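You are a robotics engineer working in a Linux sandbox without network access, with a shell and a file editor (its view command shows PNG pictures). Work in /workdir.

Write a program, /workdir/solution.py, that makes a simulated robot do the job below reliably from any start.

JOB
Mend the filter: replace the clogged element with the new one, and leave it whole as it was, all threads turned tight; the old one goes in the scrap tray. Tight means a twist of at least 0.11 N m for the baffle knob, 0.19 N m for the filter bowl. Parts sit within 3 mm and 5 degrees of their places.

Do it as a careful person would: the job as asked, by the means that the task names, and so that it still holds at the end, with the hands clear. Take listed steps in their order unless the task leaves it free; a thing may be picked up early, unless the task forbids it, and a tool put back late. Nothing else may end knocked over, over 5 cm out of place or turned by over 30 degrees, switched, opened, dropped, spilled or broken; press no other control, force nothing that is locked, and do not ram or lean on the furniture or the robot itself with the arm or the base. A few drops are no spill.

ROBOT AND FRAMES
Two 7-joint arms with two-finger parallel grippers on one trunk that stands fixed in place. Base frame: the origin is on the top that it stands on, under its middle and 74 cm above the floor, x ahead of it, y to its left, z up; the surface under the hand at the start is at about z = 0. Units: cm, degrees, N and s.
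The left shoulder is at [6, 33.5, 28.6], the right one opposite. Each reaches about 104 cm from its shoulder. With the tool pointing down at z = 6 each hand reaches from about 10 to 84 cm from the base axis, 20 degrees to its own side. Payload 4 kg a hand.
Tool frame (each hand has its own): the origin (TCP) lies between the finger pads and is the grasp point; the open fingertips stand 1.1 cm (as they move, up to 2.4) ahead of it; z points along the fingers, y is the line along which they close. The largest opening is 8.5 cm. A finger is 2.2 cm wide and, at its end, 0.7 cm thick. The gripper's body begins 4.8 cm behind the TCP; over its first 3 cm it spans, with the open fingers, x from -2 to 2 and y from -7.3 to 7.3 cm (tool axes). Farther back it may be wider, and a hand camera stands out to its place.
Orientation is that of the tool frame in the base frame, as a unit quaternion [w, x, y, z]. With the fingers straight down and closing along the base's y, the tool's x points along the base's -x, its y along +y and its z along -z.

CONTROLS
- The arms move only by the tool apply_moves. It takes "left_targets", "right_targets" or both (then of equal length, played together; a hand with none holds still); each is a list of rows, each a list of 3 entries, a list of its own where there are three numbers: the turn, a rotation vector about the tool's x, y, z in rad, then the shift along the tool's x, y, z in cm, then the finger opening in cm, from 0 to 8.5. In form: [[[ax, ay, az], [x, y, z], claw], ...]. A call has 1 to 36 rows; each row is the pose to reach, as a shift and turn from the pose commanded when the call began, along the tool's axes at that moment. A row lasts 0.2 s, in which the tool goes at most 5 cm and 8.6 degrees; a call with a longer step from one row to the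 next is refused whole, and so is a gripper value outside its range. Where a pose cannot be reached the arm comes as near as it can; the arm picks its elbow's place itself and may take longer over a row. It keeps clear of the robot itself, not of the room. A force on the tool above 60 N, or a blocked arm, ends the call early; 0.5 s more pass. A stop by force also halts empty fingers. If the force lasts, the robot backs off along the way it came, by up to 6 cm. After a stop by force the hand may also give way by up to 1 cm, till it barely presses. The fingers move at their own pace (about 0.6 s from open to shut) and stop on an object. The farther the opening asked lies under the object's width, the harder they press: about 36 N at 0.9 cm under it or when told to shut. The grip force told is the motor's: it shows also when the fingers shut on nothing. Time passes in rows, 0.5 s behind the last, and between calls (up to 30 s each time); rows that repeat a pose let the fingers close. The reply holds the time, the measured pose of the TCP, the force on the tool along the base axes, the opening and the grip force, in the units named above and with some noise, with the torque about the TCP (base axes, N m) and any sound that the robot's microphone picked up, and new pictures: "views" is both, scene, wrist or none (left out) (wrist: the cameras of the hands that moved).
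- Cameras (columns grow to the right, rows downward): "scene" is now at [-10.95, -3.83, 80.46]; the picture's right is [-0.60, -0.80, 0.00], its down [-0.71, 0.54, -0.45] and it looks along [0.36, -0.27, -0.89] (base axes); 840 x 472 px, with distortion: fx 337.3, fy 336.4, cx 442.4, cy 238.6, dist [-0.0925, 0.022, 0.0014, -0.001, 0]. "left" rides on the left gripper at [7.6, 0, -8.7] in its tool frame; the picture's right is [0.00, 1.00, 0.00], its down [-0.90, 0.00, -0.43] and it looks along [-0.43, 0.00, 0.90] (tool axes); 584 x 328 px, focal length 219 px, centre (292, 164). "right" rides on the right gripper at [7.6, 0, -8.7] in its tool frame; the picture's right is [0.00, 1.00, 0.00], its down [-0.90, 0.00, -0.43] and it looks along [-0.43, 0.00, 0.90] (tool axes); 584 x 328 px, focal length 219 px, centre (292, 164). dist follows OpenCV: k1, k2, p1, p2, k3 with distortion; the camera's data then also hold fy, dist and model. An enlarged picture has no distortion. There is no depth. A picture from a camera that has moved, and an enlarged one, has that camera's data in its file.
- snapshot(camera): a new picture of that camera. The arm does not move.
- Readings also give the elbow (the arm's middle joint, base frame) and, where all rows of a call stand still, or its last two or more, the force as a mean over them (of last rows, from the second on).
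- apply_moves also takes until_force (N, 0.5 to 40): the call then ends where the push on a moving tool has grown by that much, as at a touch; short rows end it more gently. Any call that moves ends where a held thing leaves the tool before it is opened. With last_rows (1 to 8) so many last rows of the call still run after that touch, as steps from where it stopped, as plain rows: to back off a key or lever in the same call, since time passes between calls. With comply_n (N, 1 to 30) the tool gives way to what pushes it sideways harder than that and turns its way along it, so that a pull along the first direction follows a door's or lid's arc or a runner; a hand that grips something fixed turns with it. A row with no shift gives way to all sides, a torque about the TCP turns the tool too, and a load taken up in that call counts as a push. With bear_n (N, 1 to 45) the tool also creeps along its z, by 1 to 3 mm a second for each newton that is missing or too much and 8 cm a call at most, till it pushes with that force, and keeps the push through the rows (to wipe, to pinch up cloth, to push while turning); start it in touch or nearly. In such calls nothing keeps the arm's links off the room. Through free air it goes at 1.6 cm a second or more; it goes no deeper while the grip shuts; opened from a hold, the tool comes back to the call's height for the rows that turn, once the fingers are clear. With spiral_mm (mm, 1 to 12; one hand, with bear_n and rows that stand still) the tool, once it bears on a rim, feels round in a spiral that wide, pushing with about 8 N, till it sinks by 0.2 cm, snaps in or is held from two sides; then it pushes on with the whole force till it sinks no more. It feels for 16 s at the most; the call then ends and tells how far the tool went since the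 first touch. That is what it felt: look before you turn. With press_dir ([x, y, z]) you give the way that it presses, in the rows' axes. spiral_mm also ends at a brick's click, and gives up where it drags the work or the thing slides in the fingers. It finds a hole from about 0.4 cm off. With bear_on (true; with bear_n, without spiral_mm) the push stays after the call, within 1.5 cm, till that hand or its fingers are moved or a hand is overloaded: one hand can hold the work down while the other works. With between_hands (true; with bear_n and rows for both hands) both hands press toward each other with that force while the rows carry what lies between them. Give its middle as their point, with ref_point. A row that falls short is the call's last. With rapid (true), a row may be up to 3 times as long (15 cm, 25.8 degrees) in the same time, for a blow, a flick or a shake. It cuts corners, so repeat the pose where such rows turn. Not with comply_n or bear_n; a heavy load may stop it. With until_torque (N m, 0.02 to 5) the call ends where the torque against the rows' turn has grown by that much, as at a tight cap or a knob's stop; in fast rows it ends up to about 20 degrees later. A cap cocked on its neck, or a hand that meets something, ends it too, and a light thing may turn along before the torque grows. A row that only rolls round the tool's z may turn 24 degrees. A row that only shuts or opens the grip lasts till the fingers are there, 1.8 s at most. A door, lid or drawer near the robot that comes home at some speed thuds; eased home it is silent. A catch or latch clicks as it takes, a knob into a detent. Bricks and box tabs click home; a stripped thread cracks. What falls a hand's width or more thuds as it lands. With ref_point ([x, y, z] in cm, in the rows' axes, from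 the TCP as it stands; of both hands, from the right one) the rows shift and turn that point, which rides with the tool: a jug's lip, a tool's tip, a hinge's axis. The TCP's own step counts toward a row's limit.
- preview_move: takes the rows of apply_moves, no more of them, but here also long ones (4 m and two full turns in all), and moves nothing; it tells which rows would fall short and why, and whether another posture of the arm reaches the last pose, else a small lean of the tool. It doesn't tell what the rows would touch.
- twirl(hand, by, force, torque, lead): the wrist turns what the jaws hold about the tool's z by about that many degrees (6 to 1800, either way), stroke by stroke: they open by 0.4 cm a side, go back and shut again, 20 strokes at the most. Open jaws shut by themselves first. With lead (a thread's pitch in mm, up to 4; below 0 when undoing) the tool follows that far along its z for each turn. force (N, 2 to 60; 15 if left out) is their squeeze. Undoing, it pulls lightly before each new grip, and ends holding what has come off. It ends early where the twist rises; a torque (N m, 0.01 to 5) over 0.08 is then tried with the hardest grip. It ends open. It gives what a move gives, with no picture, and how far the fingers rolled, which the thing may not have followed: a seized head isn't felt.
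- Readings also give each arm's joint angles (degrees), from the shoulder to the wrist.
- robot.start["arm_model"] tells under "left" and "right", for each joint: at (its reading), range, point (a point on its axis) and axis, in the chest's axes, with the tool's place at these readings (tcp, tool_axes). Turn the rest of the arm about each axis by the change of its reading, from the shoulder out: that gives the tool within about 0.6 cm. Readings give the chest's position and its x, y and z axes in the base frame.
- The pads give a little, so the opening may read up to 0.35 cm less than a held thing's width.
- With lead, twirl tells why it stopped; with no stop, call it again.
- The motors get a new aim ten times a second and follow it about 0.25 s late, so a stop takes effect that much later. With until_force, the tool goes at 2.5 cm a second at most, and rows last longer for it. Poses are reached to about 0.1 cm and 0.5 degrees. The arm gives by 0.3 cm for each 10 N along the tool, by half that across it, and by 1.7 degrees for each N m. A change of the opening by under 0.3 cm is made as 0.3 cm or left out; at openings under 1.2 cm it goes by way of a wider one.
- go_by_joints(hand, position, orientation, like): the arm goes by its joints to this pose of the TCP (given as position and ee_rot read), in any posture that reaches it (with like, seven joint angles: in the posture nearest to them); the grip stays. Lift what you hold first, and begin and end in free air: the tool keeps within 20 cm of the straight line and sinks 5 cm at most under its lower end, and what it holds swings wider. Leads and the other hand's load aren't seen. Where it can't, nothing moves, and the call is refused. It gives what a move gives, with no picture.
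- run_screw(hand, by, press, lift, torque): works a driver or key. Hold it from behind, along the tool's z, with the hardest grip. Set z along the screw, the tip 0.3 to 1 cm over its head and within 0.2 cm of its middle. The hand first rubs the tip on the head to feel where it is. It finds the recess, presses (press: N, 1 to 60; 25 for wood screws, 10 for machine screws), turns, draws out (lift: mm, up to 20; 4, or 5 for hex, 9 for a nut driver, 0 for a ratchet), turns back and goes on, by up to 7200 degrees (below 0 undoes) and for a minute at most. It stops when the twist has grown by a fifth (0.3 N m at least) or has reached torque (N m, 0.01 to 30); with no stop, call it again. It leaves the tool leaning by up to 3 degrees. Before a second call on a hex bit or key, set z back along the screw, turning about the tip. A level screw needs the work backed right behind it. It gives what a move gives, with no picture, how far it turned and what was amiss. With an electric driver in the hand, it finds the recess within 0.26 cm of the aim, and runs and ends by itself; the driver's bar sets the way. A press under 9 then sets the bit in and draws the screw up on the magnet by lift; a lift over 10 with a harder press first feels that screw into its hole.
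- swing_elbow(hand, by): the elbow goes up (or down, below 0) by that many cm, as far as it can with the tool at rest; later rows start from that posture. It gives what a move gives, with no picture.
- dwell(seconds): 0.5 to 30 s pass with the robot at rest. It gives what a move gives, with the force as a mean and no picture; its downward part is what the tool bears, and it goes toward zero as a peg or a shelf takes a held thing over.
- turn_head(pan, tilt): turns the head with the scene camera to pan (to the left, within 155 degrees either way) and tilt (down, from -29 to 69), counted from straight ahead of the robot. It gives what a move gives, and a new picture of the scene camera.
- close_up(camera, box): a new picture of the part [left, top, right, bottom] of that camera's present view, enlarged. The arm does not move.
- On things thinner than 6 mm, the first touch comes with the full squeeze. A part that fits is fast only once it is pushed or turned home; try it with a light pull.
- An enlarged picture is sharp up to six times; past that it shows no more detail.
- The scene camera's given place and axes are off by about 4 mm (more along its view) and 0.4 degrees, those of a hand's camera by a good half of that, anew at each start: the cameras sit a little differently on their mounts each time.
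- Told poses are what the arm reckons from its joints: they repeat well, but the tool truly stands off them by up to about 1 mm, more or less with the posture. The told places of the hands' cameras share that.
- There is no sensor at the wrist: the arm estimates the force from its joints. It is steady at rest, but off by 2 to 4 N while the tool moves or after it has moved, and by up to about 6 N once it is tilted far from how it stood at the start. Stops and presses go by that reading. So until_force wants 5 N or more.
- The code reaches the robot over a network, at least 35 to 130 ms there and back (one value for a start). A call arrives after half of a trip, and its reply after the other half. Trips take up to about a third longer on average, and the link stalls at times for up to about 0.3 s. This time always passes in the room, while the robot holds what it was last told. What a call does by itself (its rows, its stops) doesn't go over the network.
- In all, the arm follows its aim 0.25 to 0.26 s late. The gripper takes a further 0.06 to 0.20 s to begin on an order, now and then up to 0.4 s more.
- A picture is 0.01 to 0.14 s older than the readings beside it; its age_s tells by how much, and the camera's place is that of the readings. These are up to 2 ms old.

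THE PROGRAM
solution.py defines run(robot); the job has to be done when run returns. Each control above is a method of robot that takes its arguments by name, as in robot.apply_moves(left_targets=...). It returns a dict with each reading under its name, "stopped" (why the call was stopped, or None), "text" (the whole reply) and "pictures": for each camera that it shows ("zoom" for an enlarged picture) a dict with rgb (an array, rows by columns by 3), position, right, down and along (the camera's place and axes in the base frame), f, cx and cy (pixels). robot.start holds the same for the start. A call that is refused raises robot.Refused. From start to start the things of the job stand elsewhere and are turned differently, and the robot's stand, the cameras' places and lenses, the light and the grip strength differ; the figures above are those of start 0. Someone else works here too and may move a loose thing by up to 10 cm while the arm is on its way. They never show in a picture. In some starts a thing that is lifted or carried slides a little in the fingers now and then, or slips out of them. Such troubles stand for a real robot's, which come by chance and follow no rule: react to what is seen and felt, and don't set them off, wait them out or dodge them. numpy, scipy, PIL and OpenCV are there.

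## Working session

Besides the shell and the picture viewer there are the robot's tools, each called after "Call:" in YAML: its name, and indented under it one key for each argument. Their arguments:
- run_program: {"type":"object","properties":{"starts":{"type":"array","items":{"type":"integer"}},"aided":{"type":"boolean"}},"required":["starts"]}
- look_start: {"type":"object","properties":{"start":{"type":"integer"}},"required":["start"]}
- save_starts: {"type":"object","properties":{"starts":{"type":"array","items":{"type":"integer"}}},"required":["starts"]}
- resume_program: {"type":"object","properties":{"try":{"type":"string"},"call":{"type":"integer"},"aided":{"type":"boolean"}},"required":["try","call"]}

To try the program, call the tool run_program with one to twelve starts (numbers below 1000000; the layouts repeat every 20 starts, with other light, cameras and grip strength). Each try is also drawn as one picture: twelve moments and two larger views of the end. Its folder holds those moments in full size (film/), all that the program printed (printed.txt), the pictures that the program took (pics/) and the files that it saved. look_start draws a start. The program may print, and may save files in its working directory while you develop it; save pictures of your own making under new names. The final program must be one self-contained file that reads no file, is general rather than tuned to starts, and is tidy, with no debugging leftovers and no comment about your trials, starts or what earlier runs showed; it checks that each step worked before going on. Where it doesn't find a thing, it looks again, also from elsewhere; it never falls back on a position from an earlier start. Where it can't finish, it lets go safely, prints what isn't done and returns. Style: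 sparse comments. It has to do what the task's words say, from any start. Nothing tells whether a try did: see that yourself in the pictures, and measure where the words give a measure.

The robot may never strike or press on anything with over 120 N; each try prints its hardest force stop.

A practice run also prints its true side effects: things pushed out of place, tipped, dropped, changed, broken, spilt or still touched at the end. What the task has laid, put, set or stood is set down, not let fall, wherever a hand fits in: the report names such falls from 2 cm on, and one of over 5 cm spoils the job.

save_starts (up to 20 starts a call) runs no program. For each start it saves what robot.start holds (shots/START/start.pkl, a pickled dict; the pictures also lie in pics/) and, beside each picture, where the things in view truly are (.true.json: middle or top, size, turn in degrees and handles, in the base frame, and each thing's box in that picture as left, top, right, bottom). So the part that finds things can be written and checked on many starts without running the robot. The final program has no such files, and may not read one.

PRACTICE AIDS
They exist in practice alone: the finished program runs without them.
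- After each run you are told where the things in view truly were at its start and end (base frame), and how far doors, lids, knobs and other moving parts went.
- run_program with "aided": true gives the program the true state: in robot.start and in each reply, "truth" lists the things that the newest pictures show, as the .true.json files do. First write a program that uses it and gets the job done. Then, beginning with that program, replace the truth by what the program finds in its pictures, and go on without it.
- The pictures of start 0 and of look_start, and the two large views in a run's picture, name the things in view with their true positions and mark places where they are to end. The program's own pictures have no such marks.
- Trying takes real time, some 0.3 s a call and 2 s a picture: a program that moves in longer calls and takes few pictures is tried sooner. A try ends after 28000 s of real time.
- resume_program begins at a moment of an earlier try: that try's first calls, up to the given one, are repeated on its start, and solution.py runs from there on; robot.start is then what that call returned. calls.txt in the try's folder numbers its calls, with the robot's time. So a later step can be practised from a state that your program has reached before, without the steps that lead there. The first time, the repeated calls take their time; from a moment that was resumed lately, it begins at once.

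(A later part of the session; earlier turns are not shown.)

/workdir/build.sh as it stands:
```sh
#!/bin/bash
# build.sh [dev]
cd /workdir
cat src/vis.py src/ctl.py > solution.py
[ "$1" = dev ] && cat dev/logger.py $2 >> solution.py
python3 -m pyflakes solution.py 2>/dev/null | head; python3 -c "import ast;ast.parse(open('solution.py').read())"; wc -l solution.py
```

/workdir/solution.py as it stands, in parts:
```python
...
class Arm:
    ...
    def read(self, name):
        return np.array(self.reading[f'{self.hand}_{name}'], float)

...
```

Call:
run_program:
  starts: [658,654,642,646,651]
  aided: true

```text
start 658: the program ran to its end; ended at 635 s after 407 calls; force stops 0; side effects: none; picture: runs/047_start658/film.png
truly, at the start (base frame, cm): new element middle [27.9, 9.4, 1.8], turned 144.0 degrees; filter bowl middle [16.0, -2.0, 9.2], turned -90.0 degrees; bowl guard middle [16.0, -2.0, 8.8], turned -90.0 degrees; scrap tray top [21.0, -21.3, 0.4], turned -101.0 degrees; leaflet middle [47.2, -3.4, 13.3], turned -75.0 degrees; push-in bulb middle [35.5, 33.1, 3.2], turned -90.0 degrees; scrap tray middle [21.0, -21.3, 1.4], turned -101.0 degrees; socket sleeve middle [29.4, 32.8, 1.3], turned -90.0 degrees; push-in bulb middle [35.5, 38.9, 3.2], turned -90.0 degrees; socket sleeve middle [29.1, 38.6, 1.3], turned -90.0 degrees
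truly, at the end (base frame, cm): baffle knob middle [16.0, -2.0, 10.4], turned 10.0 degrees; filter bowl middle [16.0, -2.0, 9.2], turned -19.0 degrees; bowl guard middle [16.0, -2.0, 8.8], turned -90.0 degrees; clogged element middle [19.6, -22.4, 2.2], turned -90.0 degrees; scrap tray top [21.0, -21.3, 0.4], turned -101.0 degrees; scrap tray middle [21.0, -21.3, 1.4], turned -101.0 degrees; leaflet middle [47.2, -3.4, 13.3], turned -75.0 degrees; leaflet middle [51.9, 60.0, 13.3], turned -90.0 degrees; push-in bulb middle [35.5, 50.5, 3.2], turned -90.0 degrees; push-in bulb middle [35.5, 44.7, 3.2], turned -90.0 degrees; socket sleeve middle [28.5, 50.2, 1.3], turned -90.0 degrees; pendant stem middle [24.0, 62.0, 11.6], turned -90.0 degrees; push-in bulb middle [35.5, 38.9, 3.2], turned -90.0 degrees; socket sleeve middle [28.8, 44.4, 1.3], turned -90.0 degrees; socket sleeve middle [29.1, 38.6, 1.3], turned -90.0 degrees; push-in bulb middle [35.5, 33.1, 3.2], turned -90.0 degrees
The knob: it slipped out of the fingers.
The new element: it slipped out of the fingers.
The filter is mended.
time 635.0

start 654: the program ran to its end; ended at 641 s after 405 calls; force stops 0; side effects: none; picture: runs/047_start654/film.png
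truly, at the start (base frame, cm): swirl ring middle [21.0, -12.0, 5.3], turned -90.0 degrees; new element middle [30.2, -2.9, 1.8], turned 152.0 degrees; filter bowl middle [21.0, -12.0, 9.2], turned -90.0 degrees; bowl guard middle [21.0, -12.0, 8.8], turned -90.0 degrees; clogged element middle [21.0, -12.0, 7.8], turned -90.0 degrees; scrap tray top [26.4, -27.6, 0.4], turned -69.0 degrees; leaflet middle [51.3, -23.0, 13.3], turned -98.0 degrees; scrap tray middle [26.4, -27.6, 1.4], turned -69.0 degrees
truly, at the end (base frame, cm): new element middle [21.0, -12.0, 7.8], turned -163.0 degrees; baffle knob middle [21.0, -12.0, 10.4], turned 174.0 degrees; filter bowl middle [21.0, -12.0, 9.2], turned 150.0 degrees; bowl guard middle [21.0, -12.0, 8.8], turned -94.0 degrees; clogged element middle [26.5, -26.4, 1.8], turned 90.0 degrees; scrap tray top [26.4, -27.6, 0.4], turned -69.0 degrees; scrap tray middle [26.4, -27.6, 1.4], turned -69.0 degrees; leaflet middle [51.3, -23.0, 13.3], turned -98.0 degrees; pendant stem middle [29.0, 52.0, 11.6], turned -90.0 degrees; leaflet middle [56.9, 50.0, 13.3], turned -90.0 degrees; push-in bulb middle [40.5, 40.5, 3.2], turned -90.0 degrees; socket sleeve middle [33.5, 40.2, 1.3], turned -90.0 degrees; socket cross middle [32.5, 68.0, 1.7], turned -45.0 degrees; push-in bulb middle [40.5, 34.7, 3.2], turned -90.0 degrees; spacer ring middle [25.5, 40.5, 0.5], turned -90.0 degrees; socket sleeve middle [33.8, 34.4, 1.3], turned -90.0 degrees
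The clogged element: it slipped out of the fingers.
The bowl: it slipped out of the fingers.
The filter is mended.
time 640.6

start 642: the program ran to its end; ended at 814 s after 572 calls; force stops 0; side effects: none; picture: runs/047_start642/film.png
truly, at the start (base frame, cm): new element middle [12.1, 15.9, 1.8], turned -77.0 degrees; filter bowl middle [21.0, 3.0, 9.2], turned -90.0 degrees; bowl guard middle [21.0, 3.0, 8.8], turned -90.0 degrees; scrap tray top [17.6, -14.5, 0.4], turned -85.0 degrees; leaflet middle [51.4, 10.2, 13.3], turned -73.0 degrees; push-in bulb middle [40.5, 38.1, 3.2], turned -90.0 degrees; socket sleeve middle [34.4, 37.8, 1.3], turned -90.0 degrees; push-in bulb middle [40.5, 43.9, 3.2], turned -90.0 degrees; socket sleeve middle [34.1, 43.6, 1.3], turned -90.0 degrees; push-in bulb middle [40.5, 49.7, 3.2], turned -90.0 degrees; spacer ring middle [28.2, 44.1, 0.5], turned -90.0 degrees; socket sleeve middle [33.8, 49.4, 1.3], turned -90.0 degrees; scrap tray middle [17.6, -14.5, 1.4], turned -85.0 degrees; push-in bulb middle [40.5, 55.5, 3.2], turned -90.0 degrees; spacer ring middle [26.6, 49.8, 0.5], turned -90.0 degrees
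truly, at the end (base frame, cm): baffle knob middle [21.0, 3.0, 10.4], turned -95.0 degrees; filter bowl middle [21.0, 3.0, 9.2], turned -29.0 degrees; bowl guard middle [21.0, 3.0, 8.8], turned -93.0 degrees; clogged element middle [17.2, -14.7, 2.2], turned -90.0 degrees; scrap tray top [17.6, -14.5, 0.4], turned -85.0 degrees; scrap tray middle [17.6, -14.5, 1.4], turned -85.0 degrees; leaflet middle [51.4, 10.2, 13.3], turned -73.0 degrees; push-in bulb middle [40.5, 55.5, 3.2], turned -90.0 degrees; push-in bulb middle [40.5, 49.7, 3.2], turned -90.0 degrees; push-in bulb middle [40.5, 43.9, 3.2], turned -90.0 degrees; socket sleeve middle [33.5, 55.2, 1.3], turned -90.0 degrees; socket sleeve middle [33.8, 49.4, 1.3], turned -90.0 degrees; pendant stem middle [29.0, 67.0, 11.6], turned -90.0 degrees; leaflet middle [56.9, 65.0, 13.3], turned -90.0 degrees; socket sleeve middle [34.1, 43.6, 1.3], turned -90.0 degrees; push-in bulb middle [40.5, 38.1, 3.2], turned -90.0 degrees
The new element: it slipped out of the fingers.
The new element: it had to be set down for a new grip.
The knob: it slipped out of the fingers.
The knob: it had to be set down for a new grip.
The knob: it had to be set down for a new grip.
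The filter is mended.
time 813.9

start 646: the program ran to its end; ended at 658 s after 412 calls; force stops 0; side effects: none; picture: runs/047_start646/film.png
truly, at the start (base frame, cm): new element middle [12.0, -1.5, 1.8], turned -111.0 degrees; baffle knob middle [26.0, -7.0, 10.4], turned -90.0 degrees; filter bowl middle [26.0, -7.0, 9.2], turned -90.0 degrees; bowl guard middle [26.0, -7.0, 8.8], turned -90.0 degrees; scrap tray top [40.9, -12.4, 0.4], turned -64.0 degrees; push-in bulb middle [45.5, 28.1, 3.2], turned -90.0 degrees; leaflet middle [61.1, -6.7, 13.3], turned -94.0 degrees; socket sleeve middle [39.4, 27.8, 1.3], turned -90.0 degrees; scrap tray middle [40.9, -12.4, 1.4], turned -64.0 degrees; push-in bulb middle [45.5, 33.9, 3.2], turned -90.0 degrees; socket sleeve middle [39.1, 33.6, 1.3], turned -90.0 degrees; spacer ring middle [33.2, 34.1, 0.5], turned -90.0 degrees
truly, at the end (base frame, cm): swirl ring middle [26.0, -7.0, 5.3], turned -90.0 degrees; new element middle [26.0, -7.1, 7.8], turned -111.0 degrees; baffle knob middle [26.0, -7.0, 10.4], turned 152.0 degrees; filter bowl middle [26.0, -7.0, 9.2], turned 50.0 degrees; bowl guard middle [26.0, -7.0, 8.8], turned -90.0 degrees; clogged element middle [41.0, -12.1, 2.2], turned -89.0 degrees; scrap tray top [40.9, -12.4, 0.4], turned -64.0 degrees; scrap tray middle [40.9, -12.4, 1.4], turned -64.0 degrees; pendant stem middle [34.0, 57.0, 11.6], turned -90.0 degrees; leaflet middle [61.1, -6.7, 13.3], turned -94.0 degrees; push-in bulb middle [45.5, 45.5, 3.2], turned -90.0 degrees; socket sleeve middle [38.5, 45.2, 1.3], turned -90.0 degrees; spacer ring middle [30.5, 45.5, 0.5], turned -90.0 degrees; push-in bulb middle [45.5, 39.7, 3.2], turned -90.0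 degrees; tiny bead middle [21.0, 49.7, 1.1], turned -90.0 degrees; leaflet middle [61.9, 55.0, 13.3], turned -90.0 degrees
The clogged element: it slipped out of the fingers.
The bowl: it slipped out of the fingers.
The bowl: it had to be set down for a new grip.
The filter is mended.
time 658.2

start 651: the program ran to its end; ended at 694 s after 426 calls; force stops 0; side effects: none; picture: runs/047_start651/film.png
truly, at the start (base frame, cm): new element middle [17.7, 10.1, 1.8], turned -106.0 degrees; baffle knob middle [26.0, -2.0, 10.4], turned -90.0 degrees; filter bowl middle [26.0, -2.0, 9.2], turned -90.0 degrees; bowl guard middle [26.0, -2.0, 8.8], turned -90.0 degrees; scrap tray top [25.9, -19.8, 0.4], turned -94.0 degrees; leaflet middle [54.6, 1.4, 13.3], turned -85.0 degrees; push-in bulb middle [45.5, 33.1, 3.2], turned -90.0 degrees; socket sleeve middle [39.4, 32.8, 1.3], turned -90.0 degrees; scrap tray middle [25.9, -19.8, 1.4], turned -94.0 degrees; push-in bulb middle [45.5, 38.9, 3.2], turned -90.0 degrees; socket sleeve middle [39.1, 38.6, 1.3], turned -90.0 degrees; spacer ring middle [33.2, 39.1, 0.5], turned -90.0 degrees; push-in bulb middle [45.5, 44.7, 3.2], turned -90.0 degrees
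truly, at the end (base frame, cm): swirl ring middle [26.0, -2.0, 5.3], turned -90.0 degrees; new element middle [25.9, -2.0, 7.8], turned -105.0 degrees; baffle knob middle [26.0, -2.0, 10.4], turned 176.0 degrees; filter bowl middle [26.0, -2.0, 9.2], turned -17.0 degrees; bowl guard middle [26.0, -2.0, 8.8], turned -90.0 degrees; clogged element middle [25.8, -20.1, 2.2], turned -90.0 degrees; scrap tray top [25.9, -19.8, 0.4], turned -94.0 degrees; scrap tray middle [25.9, -19.8, 1.4], turned -94.0 degrees; leaflet middle [54.6, 1.4, 13.3], turned -85.0 degrees; pendant stem middle [34.0, 62.0, 11.6], turned -90.0 degrees; push-in bulb middle [45.5, 50.5, 3.2], turned -90.0 degrees; socket sleeve middle [38.5, 50.2, 1.3], turned -90.0 degrees; push-in bulb middle [45.5, 44.7, 3.2], turned -90.0 degrees; spacer ring middle [30.5, 50.5, 0.5], turned -90.0 degrees; socket sleeve middle [38.8, 44.4, 1.3], turned -90.0 degrees; spacer ring middle [31.6, 44.8, 0.5], turned -90.0 degrees
The guard: it slipped out of the fingers.
The knob: it slipped out of the fingers.
The knob: it had to be set down for a new grip.
The filter is mended.
time 694.2
```

```bash
cd /workdir && sed -n 80,200p dev/mock.py; cp dev/solution_v9.py solution.py; python3 dev/mock.py 6 0.02 | cut -c1-250 | head -8; ./build.sh; python3 dev/mock.py 6 0.02 | cut -c1-300 | head -8
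```

```text
else: S.fit=fit
S.shows=lambda v,p,pose:pose.score>0.4
S.find_patches=lambda v,part,area,tilts,**k:[S.Pose(foot[part]*[1,1,0]+[.3,.3,0],UP,0.8)] if foot[part][2]<1 and S.apart(area,foot[part]).min()<1 else []
S.fit_resting=lambda v,part,g,floor:(lambda p:p if p.score else None)(fit(v,part,g,0))
S.find_tray=lambda v,a:TRAY; S.find_filter=lambda v,a:(AX+0.5,0.9)
S.run(robot); print(robot.t,robot.calls,{p.name[:5]:(foot[p].round(2).tolist(),fast.get(p)) for p in foot})
   SLIP guard
The guard: it slipped out of the fingers.
Stopped: the guard cannot be found. Not done: take off the guard, unscrew the bowl, unscrew the knob, take out the clogged element, put in the new element, screw on the knob, screw on the bowl, put back the guard, scrap the clogged element.
71.16923076923115 65 {'clogg': ([21.0, -2.0, 6.0], None), 'knob': ([21.0, -2.0, 9.6], 1), 'bowl': ([21.0, -2.0, 4.6], 1), 'guard': ([25.5, -0.42, 0.0], 0), 'new e': ([12.0, 10.0, 0.0], None)}
1424 solution.py
   SLIP guard
The guard: it slipped out of the fingers.
Stopped: the guard cannot be found. Not done: take off the guard, unscrew the bowl, unscrew the knob, take out the clogged element, put in the new element, screw on the knob, screw on the bowl, put back the guard, scrap the clogged element.
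87.73846153846203 86 {'clogg': ([21.0, -2.0, 6.0], None), 'knob': ([21.0, -2.0, 9.6], 1), 'bowl': ([21.0, -2.0, 4.6], 1), 'guard': ([25.5, -0.42, 0.0], 0), 'new e': ([12.0, 10.0, 0.0], None)}
```

```bash
cd /workdir && ./build.sh && cp solution.py dev/solution_v10.py && wc solution.py && python3 -c "import ast;ast.parse(open('solution.py').read())" && grep -n -i -E "truth|open\(|pickle|debug|log\.txt" solution.py | head; awk 'length>120' solution.py | wc -l
```

```text
1424 solution.py
 1424  7840 68179 solution.py
703:    def in_the_open(self, xy):
757:        possible = near | self.in_the_open(area) | (self.floor(area, 2) > 0)
0
```

Call:
run_program:
  starts: [700,701,702,703,704,705,706,707,708,709]
  aided: false

```text
start 700: the program ran to its end; ended at 602 s after 338 calls; force stops 0; side effects: none; picture: runs/048_start700/film.png
truly, at the start (base frame, cm): new element middle [40.1, 0.9, 1.8], turned -91.0 degrees; filter bowl middle [26.0, -2.0, 9.2], turned -90.0 degrees; bowl guard middle [26.0, -2.0, 8.8], turned -90.0 degrees; scrap tray top [12.7, -3.9, 0.4], turned -112.0 degrees; leaflet middle [57.7, -5.3, 13.3], turned -86.0 degrees; push-in bulb middle [45.5, 33.1, 3.2], turned -90.0 degrees; socket sleeve middle [39.4, 32.8, 1.3], turned -90.0 degrees; push-in bulb middle [45.5, 38.9, 3.2], turned -90.0 degrees; socket sleeve middle [39.1, 38.6, 1.3], turned -90.0 degrees; spacer ring middle [33.2, 39.1, 0.5], turned -90.0 degrees; push-in bulb middle [45.5, 44.7, 3.2], turned -90.0 degrees
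truly, at the end (base frame, cm): swirl ring middle [26.0, -2.1, 5.3], turned -90.0 degrees; new element middle [26.0, -2.1, 7.8], turned -106.0 degrees; baffle knob middle [26.0, -2.0, 10.4], turned 164.0 degrees; filter bowl middle [26.0, -2.0, 9.2], turned -17.0 degrees; bowl guard middle [26.0, -2.0, 8.8], turned -90.0 degrees; clogged element middle [12.8, -4.1, 2.2], turned -90.0 degrees; scrap tray top [12.7, -3.9, 0.4], turned -112.0 degrees; scrap tray middle [12.7, -3.9, 1.4], turned -112.0 degrees; leaflet middle [57.7, -5.3, 13.3], turned -86.0 degrees; pendant stem middle [34.0, 62.0, 11.6], turned -90.0 degrees; push-in bulb middle [45.5, 50.5, 3.2], turned -90.0 degrees; socket sleeve middle [38.5, 50.2, 1.3], turned -90.0 degrees; push-in bulb middle [45.5, 44.7, 3.2], turned -90.0 degrees; spacer ring middle [30.5, 50.5, 0.5], turned -90.0 degrees; socket sleeve middle [38.8, 44.4, 1.3], turned -90.0 degrees; spacer ring middle [31.6, 44.8, 0.5], turned -90.0 degrees
The filter is mended.

start 701: the program ran to its end; ended at 760 s after 475 calls; force stops 0; side effects: none; picture: runs/048_start701/film.png
truly, at the start (base frame, cm): new element middle [28.8, 5.7, 1.8], turned 101.0 degrees; baffle knob middle [21.0, 3.0, 10.4], turned -90.0 degrees; filter bowl middle [21.0, 3.0, 9.2], turned -90.0 degrees; bowl guard middle [21.0, 3.0, 8.8], turned -90.0 degrees; scrap tray top [22.3, -15.2, 0.4], turned -105.0 degrees; leaflet middle [52.0, -2.7, 13.3], turned -74.0 degrees; scrap tray middle [22.3, -15.2, 1.4], turned -105.0 degrees; push-in bulb middle [40.5, 38.1, 3.2], turned -90.0 degrees; socket sleeve middle [34.4, 37.8, 1.3], turned -90.0 degrees
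truly, at the end (base frame, cm): swirl ring middle [21.0, 3.0, 5.3], turned -90.0 degrees; new element middle [21.0, 3.0, 7.8], turned 146.0 degrees; baffle knob middle [21.0, 3.0, 10.4], turned 150.0 degrees; filter bowl middle [21.0, 3.0, 9.2], turned -23.0 degrees; bowl guard middle [21.0, 3.0, 8.8], turned 98.0 degrees; clogged element middle [21.7, -15.1, 2.2], turned -83.0 degrees; scrap tray top [22.3, -15.2, 0.4], turned -105.0 degrees; scrap tray middle [22.3, -15.2, 1.4], turned -105.0 degrees; leaflet middle [52.5, -3.1, 13.3], turned -75.0 degrees; push-in bulb middle [40.5, 55.5, 3.2], turned -90.0 degrees; push-in bulb middle [40.5, 49.7, 3.2], turned -90.0 degrees; push-in bulb middle [40.5, 43.9, 3.2], turned -90.0 degrees; socket sleeve middle [33.5, 55.2, 1.3], turned -90.0 degrees; socket sleeve middle [33.8, 49.4, 1.3], turned -90.0 degrees; pendant stem middle [29.0, 67.0, 11.6], turned -90.0 degrees; leaflet middle [56.9, 65.0, 13.3], turned -90.0 degrees
The clogged element: it slipped out of the fingers.
The guard: it slipped out of the fingers.
The guard: it had to be set down for a new grip.
The guard: it had to be set down for a new grip.
The filter is mended.

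start 702: the program ran to its end; ended at 613 s after 368 calls; force stops 0; side effects: none; picture: runs/048_start702/film.png
truly, at the start (base frame, cm): new element middle [12.1, 15.9, 1.8], turned -77.0 degrees; filter bowl middle [21.0, 3.0, 9.2], turned -90.0 degrees; bowl guard middle [21.0, 3.0, 8.8], turned -90.0 degrees; scrap tray top [17.6, -14.5, 0.4], turned -85.0 degrees; leaflet middle [51.4, 10.2, 13.3], turned -73.0 degrees; push-in bulb middle [40.5, 38.1, 3.2], turned -90.0 degrees; socket sleeve middle [34.4, 37.8, 1.3], turned -90.0 degrees; push-in bulb middle [40.5, 43.9, 3.2], turned -90.0 degrees; socket sleeve middle [34.1, 43.6, 1.3], turned -90.0 degrees; scrap tray middle [17.6, -14.5, 1.4], turned -85.0 degrees; push-in bulb middle [40.5, 49.7, 3.2], turned -90.0 degrees; spacer ring middle [28.2, 44.1, 0.5], turned -90.0 degrees; socket sleeve middle [33.8, 49.4, 1.3], turned -90.0 degrees
truly, at the end (base frame, cm): swirl ring middle [21.0, 3.0, 5.3], turned -90.0 degrees; baffle knob middle [21.0, 3.0, 10.4], turned -30.0 degrees; filter bowl middle [21.0, 3.0, 9.2], turned -29.0 degrees; bowl guard middle [21.0, 3.0, 8.8], turned -93.0 degrees; clogged element middle [17.3, -14.7, 2.2], turned -90.0 degrees; scrap tray top [17.6, -14.5, 0.4], turned -85.0 degrees; scrap tray middle [17.6, -14.5, 1.4], turned -85.0 degrees; leaflet middle [51.4, 10.2, 13.3], turned -73.0 degrees; push-in bulb middle [40.5, 55.5, 3.2], turned -90.0 degrees; push-in bulb middle [40.5, 49.7, 3.2], turned -90.0 degrees; push-in bulb middle [40.5, 43.9, 3.2], turned -90.0 degrees; socket sleeve middle [33.5, 55.2, 1.3], turned -90.0 degrees; socket sleeve middle [33.8, 49.4, 1.3], turned -90.0 degrees; pendant stem middle [29.0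, 67.0, 11.6], turned -90.0 degrees; leaflet middle [56.9, 65.0, 13.3], turned -90.0 degrees; socket sleeve middle [34.1, 43.6, 1.3], turned -90.0 degrees
The filter is mended.

start 703: the program ran to its end; ended at 578 s after 348 calls; force stops 0; side effects: none; picture: runs/048_start703/film.png
truly, at the start (base frame, cm): new element middle [31.6, -1.5, 1.8], turned 127.0 degrees; filter bowl middle [21.0, -7.0, 9.2], turned -90.0 degrees; bowl guard middle [21.0, -7.0, 8.8], turned -90.0 degrees; scrap tray top [38.7, -18.8, 0.4], turned -66.0 degrees; leaflet middle [57.3, 4.1, 13.3], turned -91.0 degrees; push-in bulb middle [40.5, 28.1, 3.2], turned -90.0 degrees; socket sleeve middle [34.4, 27.8, 1.3], turned -90.0 degrees; scrap tray middle [38.7, -18.8, 1.4], turned -66.0 degrees; push-in bulb middle [40.5, 33.9, 3.2], turned -90.0 degrees
truly, at the end (base frame, cm): new element middle [21.0, -7.1, 7.8], turned 127.0 degrees; baffle knob middle [21.0, -7.0, 10.4], turned 160.0 degrees; filter bowl middle [21.0, -7.0, 9.2], turned -21.0 degrees; bowl guard middle [21.0, -7.0, 8.8], turned -90.0 degrees; clogged element middle [39.2, -18.9, 2.2], turned -90.0 degrees; scrap tray top [38.7, -18.8, 0.4], turned -66.0 degrees; scrap tray middle [38.7, -18.8, 1.4], turned -66.0 degrees; pendant stem middle [29.0, 57.0, 11.6], turned -90.0 degrees; push-in bulb middle [40.5, 45.5, 3.2], turned -90.0 degrees; leaflet middle [56.9, 55.0, 13.3], turned -90.0 degrees; socket sleeve middle [33.5, 45.2, 1.3], turned -90.0 degrees; push-in bulb middle [40.5, 39.7, 3.2], turned -90.0 degrees; leaflet middle [57.3, 4.1, 13.3], turned -91.0 degrees; spacer ring middle [25.5, 45.5, 0.5], turned -90.0 degrees; socket sleeve middle [33.8, 39.4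, 1.3], turned -90.0 degrees; push-in bulb middle [40.5, 33.9, 3.2], turned -90.0 degrees
The filter is mended.

start 704: the program ran to its end; ended at 616 s after 369 calls; force stops 0; side effects: none; picture: runs/048_start704/film.png
truly, at the start (base frame, cm): new element middle [31.2, 11.6, 1.8], turned -121.0 degrees; filter bowl middle [21.0, 3.0, 9.2], turned -90.0 degrees; bowl guard middle [21.0, 3.0, 8.8], turned -90.0 degrees; scrap tray top [28.7, -10.5, 0.4], turned -120.0 degrees; leaflet middle [50.2, -5.7, 13.3], turned -95.0 degrees; scrap tray middle [28.7, -10.5, 1.4], turned -120.0 degrees; push-in bulb middle [40.5, 38.1, 3.2], turned -90.0 degrees; socket sleeve middle [34.4, 37.8, 1.3], turned -90.0 degrees; push-in bulb middle [40.5, 43.9, 3.2], turned -90.0 degrees; socket sleeve middle [34.1, 43.6, 1.3], turned -90.0 degrees; push-in bulb middle [40.5, 49.7, 3.2], turned -90.0 degrees; spacer ring middle [28.2, 44.1, 0.5], turned -90.0 degrees; socket sleeve middle [33.8, 49.4, 1.3], turned -90.0 degrees; push-in bulb middle [40.5, 55.5, 3.2], turned -90.0 degrees
truly, at the end (base frame, cm): new element middle [21.0, 3.1, 7.8], turned -121.0 degrees; baffle knob middle [21.0, 3.0, 10.4], turned -145.0 degrees; filter bowl middle [21.0, 3.0, 9.2], turned 45.0 degrees; bowl guard middle [21.0, 3.0, 8.8], turned -91.0 degrees; clogged element middle [28.8, -10.3, 2.2], turned -90.0 degrees; scrap tray top [28.7, -10.5, 0.4], turned -120.0 degrees; scrap tray middle [28.7, -10.5, 1.4], turned -120.0 degrees; leaflet middle [50.2, -5.7, 13.3], turned -95.0 degrees; push-in bulb middle [40.5, 55.5, 3.2], turned -90.0 degrees; push-in bulb middle [40.5, 49.7, 3.2], turned -90.0 degrees; push-in bulb middle [40.5, 43.9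, 3.2], turned -90.0 degrees; socket sleeve middle [33.5, 55.2, 1.3], turned -90.0 degrees; socket sleeve middle [33.8, 49.4, 1.3], turned -90.0 degrees; pendant stem middle [29.0, 67.0, 11.6], turned -90.0 degrees; leaflet middle [56.9, 65.0, 13.3], turned -90.0 degrees; socket sleeve middle [34.1, 43.6, 1.3], turned -90.0 degrees
The knob: it slipped out of the fingers.
The filter is mended.

start 705: the program ran to its end; ended at 620 s after 358 calls; force stops 0; side effects: none; picture: runs/048_start705/film.png
truly, at the start (base frame, cm): new element middle [36.7, 1.1, 1.8], turned 42.0 degrees; filter bowl middle [26.0, -7.0, 9.2], turned -90.0 degrees; bowl guard middle [26.0, -7.0, 8.8], turned -90.0 degrees; clogged element middle [26.0, -7.0, 7.8], turned -90.0 degrees; scrap tray top [29.2, -24.0, 0.4], turned -83.0 degrees; leaflet middle [55.4, -10.8, 13.3], turned -85.0 degrees; push-in bulb middle [45.5, 28.1, 3.2], turned -90.0 degrees; scrap tray middle [29.2, -24.0, 1.4], turned -83.0 degrees; socket sleeve middle [39.4, 27.8, 1.3], turned -90.0 degrees; push-in bulb middle [45.5, 33.9, 3.2], turned -90.0 degrees; socket sleeve middle [39.1, 33.6, 1.3], turned -90.0 degrees; push-in bulb middle [45.5, 39.7, 3.2], turned -90.0 degrees
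truly, at the end (base frame, cm): new element middle [26.0, -6.9, 7.8], turned 43.0 degrees; baffle knob middle [26.0, -7.0, 10.4], turned 146.0 degrees; filter bowl middle [26.0, -7.0, 9.2], turned -28.0 degrees; bowl guard middle [26.0, -7.0, 8.8], turned -93.0 degrees; clogged element middle [28.6, -24.3, 2.2], turned -91.0 degrees; scrap tray top [29.2, -24.0, 0.4], turned -83.0 degrees; scrap tray middle [29.2, -24.0, 1.4], turned -83.0 degrees; leaflet middle [55.4, -10.8, 13.3], turned -85.0 degrees; pendant stem middle [34.0, 57.0, 11.6], turned -90.0 degrees; push-in bulb middle [45.5, 45.5, 3.2], turned -90.0 degrees; socket sleeve middle [38.5, 45.2, 1.3], turned -90.0 degrees; spacer ring middle [30.5, 45.5, 0.5], turned -90.0 degrees; push-in bulb middle [45.5, 39.7, 3.2], turned -90.0 degrees; leaflet middle [61.9, 55.0, 13.3], turned -90.0 degrees; medium bead middle [21.1, 63.7, 1.7], turned -90.0 degrees; socket sleeve middle [38.8, 39.4, 1.3], turned -90.0 degrees
The filter is mended.

start 706: the program ran to its end; ended at 596 s after 348 calls; force stops 0; side effects: none; picture: runs/048_start706/film.png
truly, at the start (base frame, cm): new element middle [12.0, -1.5, 1.8], turned -111.0 degrees; filter bowl middle [26.0, -7.0, 9.2], turned -90.0 degrees; bowl guard middle [26.0, -7.0, 8.8], turned -90.0 degrees; scrap tray top [40.9, -12.4, 0.4], turned -64.0 degrees; leaflet middle [61.1, -6.7, 13.3], turned -94.0 degrees; scrap tray middle [40.9, -12.4, 1.4], turned -64.0 degrees; push-in bulb middle [45.5, 28.1, 3.2], turned -90.0 degrees; socket sleeve middle [39.4, 27.8, 1.3], turned -90.0 degrees; push-in bulb middle [45.5, 33.9, 3.2], turned -90.0 degrees
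truly, at the end (base frame, cm): new element middle [25.9, -7.0, 7.8], turned -111.0 degrees; baffle knob middle [26.0, -7.0, 10.4], turned 154.0 degrees; filter bowl middle [26.0, -7.0, 9.2], turned -28.0 degrees; bowl guard middle [26.0, -7.0, 8.8], turned -93.0 degrees; clogged element middle [41.3, -12.3, 2.2], turned -90.0 degrees; scrap tray top [40.9, -12.4, 0.4], turned -64.0 degrees; scrap tray middle [40.9, -12.4, 1.4], turned -64.0 degrees; pendant stem middle [34.0, 57.0, 11.6], turned -90.0 degrees; leaflet middle [61.1, -6.7, 13.3], turned -94.0 degrees; push-in bulb middle [45.5, 45.5, 3.2], turned -90.0 degrees; socket sleeve middle [38.5, 45.2, 1.3], turned -90.0 degrees; spacer ring middle [30.5, 45.5, 0.5], turned -90.0 degrees; push-in bulb middle [45.5, 39.7, 3.2], turned -90.0 degrees; medium bead middle [21.1, 63.7, 1.7], turned -90.0 degrees; leaflet middle [61.9, 55.0, 13.3], turned -90.0 degrees; socket sleeve middle [38.8, 39.4, 1.3], turned -90.0 degrees
The filter is mended.

start 707: the program ran to its end; ended at 607 s after 350 calls; force stops 0; side effects: none; picture: runs/048_start707/film.png
truly, at the start (base frame, cm): new element middle [23.1, -14.9, 1.8], turned -114.0 degrees; filter bowl middle [26.0, -2.0, 9.2], turned -90.0 degrees; bowl guard middle [26.0, -2.0, 8.8], turned -90.0 degrees; scrap tray top [38.2, -16.7, 0.4], turned -79.0 degrees; leaflet middle [55.6, -9.3, 13.3], turned -91.0 degrees; scrap tray middle [38.2, -16.7, 1.4], turned -79.0 degrees
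truly, at the end (base frame, cm): swirl ring middle [26.0, -2.0, 5.3], turned -90.0 degrees; new element middle [26.0, -2.0, 7.8], turned -113.0 degrees; baffle knob middle [26.0, -2.0, 10.4], turned 169.0 degrees; filter bowl middle [26.0, -2.0, 9.2], turned -20.0 degrees; bowl guard middle [26.0, -2.0, 8.8], turned -91.0 degrees; clogged element middle [38.2, -16.4, 2.2], turned -90.0 degrees; scrap tray top [38.2, -16.7, 0.4], turned -79.0 degrees; scrap tray middle [38.2, -16.7, 1.4], turned -79.0 degrees; leaflet middle [55.6, -9.3, 13.3], turned -91.0 degrees; pendant stem middle [34.0, 62.0, 11.6], turned -90.0 degrees; push-in bulb middle [45.5, 50.5, 3.2], turned -90.0 degrees; socket sleeve middle [38.5, 50.2, 1.3], turned -90.0 degrees; push-in bulb middle [45.5, 44.7, 3.2], turned -90.0 degrees; spacer ring middle [30.5, 50.5, 0.5], turned -90.0 degrees; socket sleeve middle [38.8, 44.4, 1.3], turned -90.0 degrees; spacer ring middle [31.6, 44.8, 0.5], turned -90.0 degrees
The filter is mended.

start 708: the program ran to its end; ended at 589 s after 358 calls; force stops 0; side effects: none; picture: runs/048_start708/film.png
truly, at the start (base frame, cm): new element middle [29.1, 10.8, 1.8], turned 111.0 degrees; baffle knob middle [26.0, -2.0, 10.4], turned -90.0 degrees; filter bowl middle [26.0, -2.0, 9.2], turned -90.0 degrees; bowl guard middle [26.0, -2.0, 8.8], turned -90.0 degrees; scrap tray top [33.4, -25.3, 0.4], turned -123.0 degrees; scrap tray middle [33.4, -25.3, 1.4], turned -123.0 degrees; leaflet middle [55.8, 2.0, 13.3], turned -101.0 degrees; push-in bulb middle [45.5, 33.1, 3.2], turned -90.0 degrees; socket sleeve middle [39.4, 32.8, 1.3], turned -90.0 degrees; push-in bulb middle [45.5, 38.9, 3.2], turned -90.0 degrees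; socket sleeve middle [39.1, 38.6, 1.3], turned -90.0 degrees
truly, at the end (base frame, cm): swirl ring middle [26.0, -2.0, 5.3], turned -90.0 degrees; new element middle [26.0, -1.9, 7.8], turned 111.0 degrees; baffle knob middle [26.0, -2.0, 10.4], turned 155.0 degrees; filter bowl middle [26.0, -2.0, 9.2], turned -18.0 degrees; bowl guard middle [26.0, -2.0, 8.8], turned -91.0 degrees; clogged element middle [33.9, -25.0, 2.2], turned -90.0 degrees; scrap tray top [33.4, -25.3, 0.4], turned -123.0 degrees; leaflet middle [55.8, 2.0, 13.3], turned -101.0 degrees; scrap tray middle [33.4, -25.3, 1.4], turned -123.0 degrees; pendant stem middle [34.0, 62.0, 11.6], turned -90.0 degrees; push-in bulb middle [45.5, 50.5, 3.2], turned -90.0 degrees; socket sleeve middle [38.5, 50.2, 1.3], turned -90.0 degrees; push-in bulb middle [45.5, 44.7, 3.2], turned -90.0 degrees; spacer ring middle [30.5, 50.5, 0.5], turned -90.0 degrees; socket sleeve middle [38.8, 44.4, 1.3], turned -90.0 degrees; spacer ring middle [31.6, 44.8, 0.5], turned -90.0 degrees
The filter is mended.

start 709: the program ran to its end; ended at 607 s after 379 calls; force stops 0; side effects: none; picture: runs/048_start709/film.png
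truly, at the start (base frame, cm): new element middle [29.0, 9.7, 1.8], turned -157.0 degrees; filter bowl middle [21.0, -2.0, 9.2], turned -90.0 degrees; bowl guard middle [21.0, -2.0, 8.8], turned -90.0 degrees; scrap tray top [19.9, -22.6, 0.4], turned -62.0 degrees; leaflet middle [53.0, 8.4, 13.3], turned -92.0 degrees; push-in bulb middle [40.5, 33.1, 3.2], turned -90.0 degrees; scrap tray middle [19.9, -22.6, 1.4], turned -62.0 degrees
truly, at the end (base frame, cm): swirl ring middle [21.0, -2.0, 5.3], turned -90.0 degrees; baffle knob middle [21.0, -2.0, 10.4], turned 124.0 degrees; filter bowl middle [21.0, -2.0, 9.2], turned -23.0 degrees; bowl guard middle [21.0, -2.0, 8.8], turned -93.0 degrees; clogged element middle [18.5, -23.1, 2.2], turned -90.0 degrees; scrap tray top [19.9, -22.6, 0.4], turned -62.0 degrees; scrap tray middle [19.9, -22.6, 1.4], turned -62.0 degrees; leaflet middle [53.0, 8.4, 13.3], turned -92.0 degrees; push-in bulb middle [40.5, 50.5, 3.2], turned -90.0 degrees; push-in bulb middle [40.5, 44.7, 3.2], turned -90.0 degrees; pendant stem middle [29.0, 62.0, 11.6], turned -90.0 degrees; socket sleeve middle [33.5, 50.2, 1.3], turned -90.0 degrees; leaflet middle [56.9, 60.0, 13.3], turned -90.0 degrees; socket sleeve middle [33.8, 44.4, 1.3], turned -90.0 degrees; push-in bulb middle [40.5, 38.9, 3.2], turned -90.0 degrees; spacer ring middle [25.5, 50.5, 0.5], turned -90.0 degrees
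The guard: it slipped out of the fingers.
The filter is mended.
```

View /workdir/runs/048_start701/film.png

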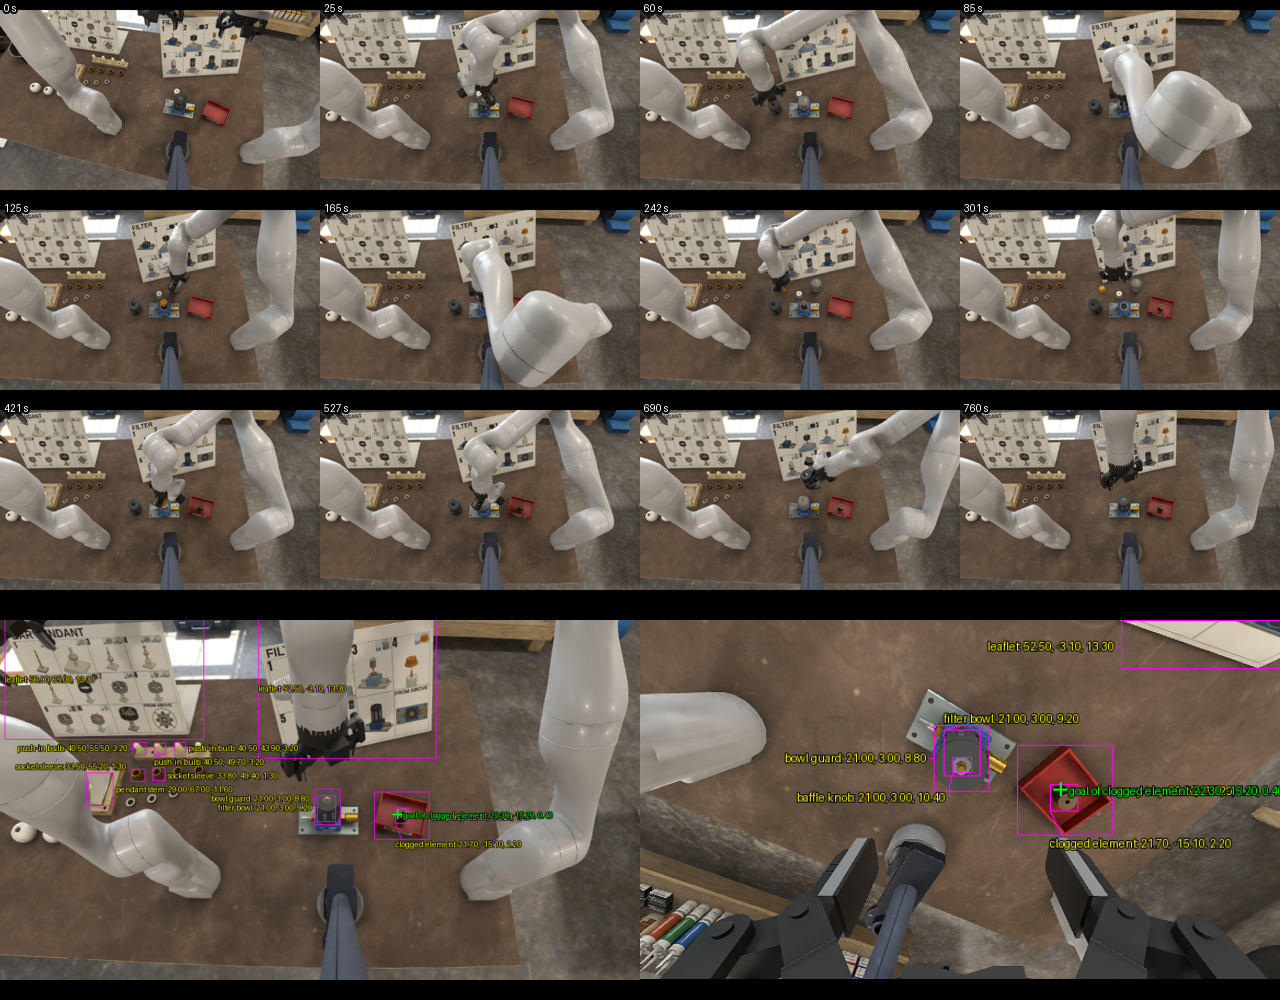

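```bash
cd /workdir; ls runs/048_start701 runs/048_start701/film; cat runs/048_start701/printed.txt; sed -n 1,140p src/ctl.py
```

```text
runs/048_start701:
calls.txt
film
film.png
pics
printed.txt
solution.py

runs/048_start701/film:
00_0s.png
01_25s.png
02_60s.png
03_85s.png
04_125s.png
05_165s.png
06_242s.png
07_301s.png
08_421s.png
09_527s.png
10_690s.png
11_760s.png
The clogged element: it slipped out of the fingers.
The guard: it slipped out of the fingers.
The guard: it had to be set down for a new grip.
The guard: it had to be set down for a new grip.
The filter is mended.


def attitude(yaw, lean):
    return Rotation.from_euler('ZY', [yaw, 180 + lean], degrees=True).as_matrix()


def upright_lean(axis):
    """The lean of the tool that stands up a load with this axis in the tool frame."""
    return np.degrees(np.arctan2(axis[0], -axis[2]))


def tip_depth(lean):
    """How far the lower corner of a fingertip lies under the TCP."""
    return TIPS * np.cos(np.radians(lean)) + 1.1 * abs(np.sin(np.radians(lean)))


class Aim(NamedTuple):
    """A pose of the tool and an opening. The yaw is not wrapped; a positive lean raises the hand's camera."""
    x: float
    y: float
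    z: float
    yaw: float
    lean: float
    grip: float

    @property
    def point(self):
        return np.array(self[:3])

    @property
    def rotation(self):
        return attitude(self.yaw, self.lean)

    def but(self, **changes):
        return self._replace(**changes)

    def raised(self, height):
        return self.but(z=self.z + height)

    def swung(self, angle, axis):
        """Turned about the upright line through a point."""
        arm = (self.point[:2] - axis) @ [1, 1j] * np.exp(1j * np.radians(angle))
        return self.but(x=axis[0] + arm.real, y=axis[1] + arm.imag, yaw=self.yaw + angle)


class Arm:
    """Moves one hand through aims given in the base frame, and minds what it holds."""

    def __init__(self, robot, hand):
        self.robot, self.hand = robot, hand
        self.side = 1 if hand == 'left' else -1
        self.shoulder = np.array([6.0, 33.5 * self.side, 28.6])
        self.reading = robot.start
        self.sounds = ''
        self.load = None  # the part carried
        self.hold = None  # its pose in the tool frame
        self.facing = defaultdict(float)  # how far each part has been turned; for the load, less the tool's yaw
        self.sync(8.5)

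    def read(self, name):
        return np.array(self.reading[f'{self.hand}_{name}'], float)

    @property
    def position(self):
        return self.read('position')

    @property
    def rotation(self):
        return Rotation.from_quat(np.roll(self.read('ee_rot'), -1)).as_matrix()

    @property
    def gripping(self):
        return self.read('finger_force') > 6

    @property
    def load_pose(self):
        return Pose(self.position + self.rotation @ self.hold.foot, self.rotation @ self.hold.axis)

    @property
    def load_askew(self):
        return abs(upright_lean(self.hold.axis)) > 20

    def note_load(self, part, pose):
        between_pads = self.rotation * [1, 0, 1]
        if not self.load:
            self.facing[part] -= self.aim.yaw
        self.load = part
        self.hold = Pose((pose.foot - self.position) @ between_pads, unit(pose.axis @ between_pads))
        if part.reversible and self.hold.axis[2] > 0:
            self.hold = Pose(self.hold.point(part.height), -self.hold.axis)

    def note_empty(self):
        if self.load:
            self.facing[self.load] += self.aim.yaw
        self.load = None

    def middle_yaw(self, point):
        """The yaw that leaves the last joint near the middle of its range."""
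        return np.degrees(np.arctan2(point[1] - self.shoulder[1], point[0] - self.shoulder[0])) + 170 * self.side

    def sync(self, grip):
        """Take the measured pose for the commanded one."""
        self.commanded = rotation = self.rotation
        yaw = np.degrees(np.arctan2(-rotation[0, 1], rotation[1, 1]))
        leaned = attitude(yaw, 0).T @ rotation
        rough = self.middle_yaw(self.position) - self.side * self.read('joint angles')[6]
        yaw += 360 * round((rough - yaw) / 360)
        self.aim = Aim(*self.position, yaw, np.degrees(np.arctan2(leaned[0, 2], leaned[2, 2])), grip)

    def path(self, aims, step, turn):
        rows, start = [], self.aim
        for aim in aims:
            change = np.subtract(aim, start)
            only_rolls = not change[[0, 1, 2, 4]].any() and aim.lean == 0
            most_turn = max(turn, 23) if only_rolls else turn
            count = int(np.ceil(max(np.linalg.norm(change[:3]) / step, np.hypot(*change[3:5]) / most_turn, 1)))
            rows += [Aim(*row[:5], aim.grip) for row in np.linspace(start, aim, count + 1)[1:]]
            start = aim
        return rows

    def targets(self, rows):
        return {f'{self.hand}_targets': [[Rotation.from_matrix(self.commanded.T @ row.rotation).as_rotvec().tolist(),
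                                          ((row.point - self.aim.point) @ self.commanded).tolist(),
                                          float(row.grip)] for row in rows]}

    def reaches(self, aims):
        return 'fall short' not in self.robot.preview_move(**self.targets(self.path(aims, 15, 45)))['text']

    def move(self, *aims, step=4.5, **options):
        """Go through the aims. Returns whether the move was stopped."""
        rows = self.path(aims, step, 8)
        while rows:
            batch, rows = rows[:36], rows[36:]
            self.reading = reply = self.robot.apply_moves(**self.targets(batch), views='none', **options)
            self.sounds += ' '.join(line for line in reply['text'].splitlines() if 'heard' in line)
            self.aim, self.commanded = batch[-1], batch[-1].rotation
            if reply['stopped'] or 'short' in reply['text'] or 'bear_n' in options:
                self.sync(self.aim.grip)
                break
        if self.load and not self.gripping:
```

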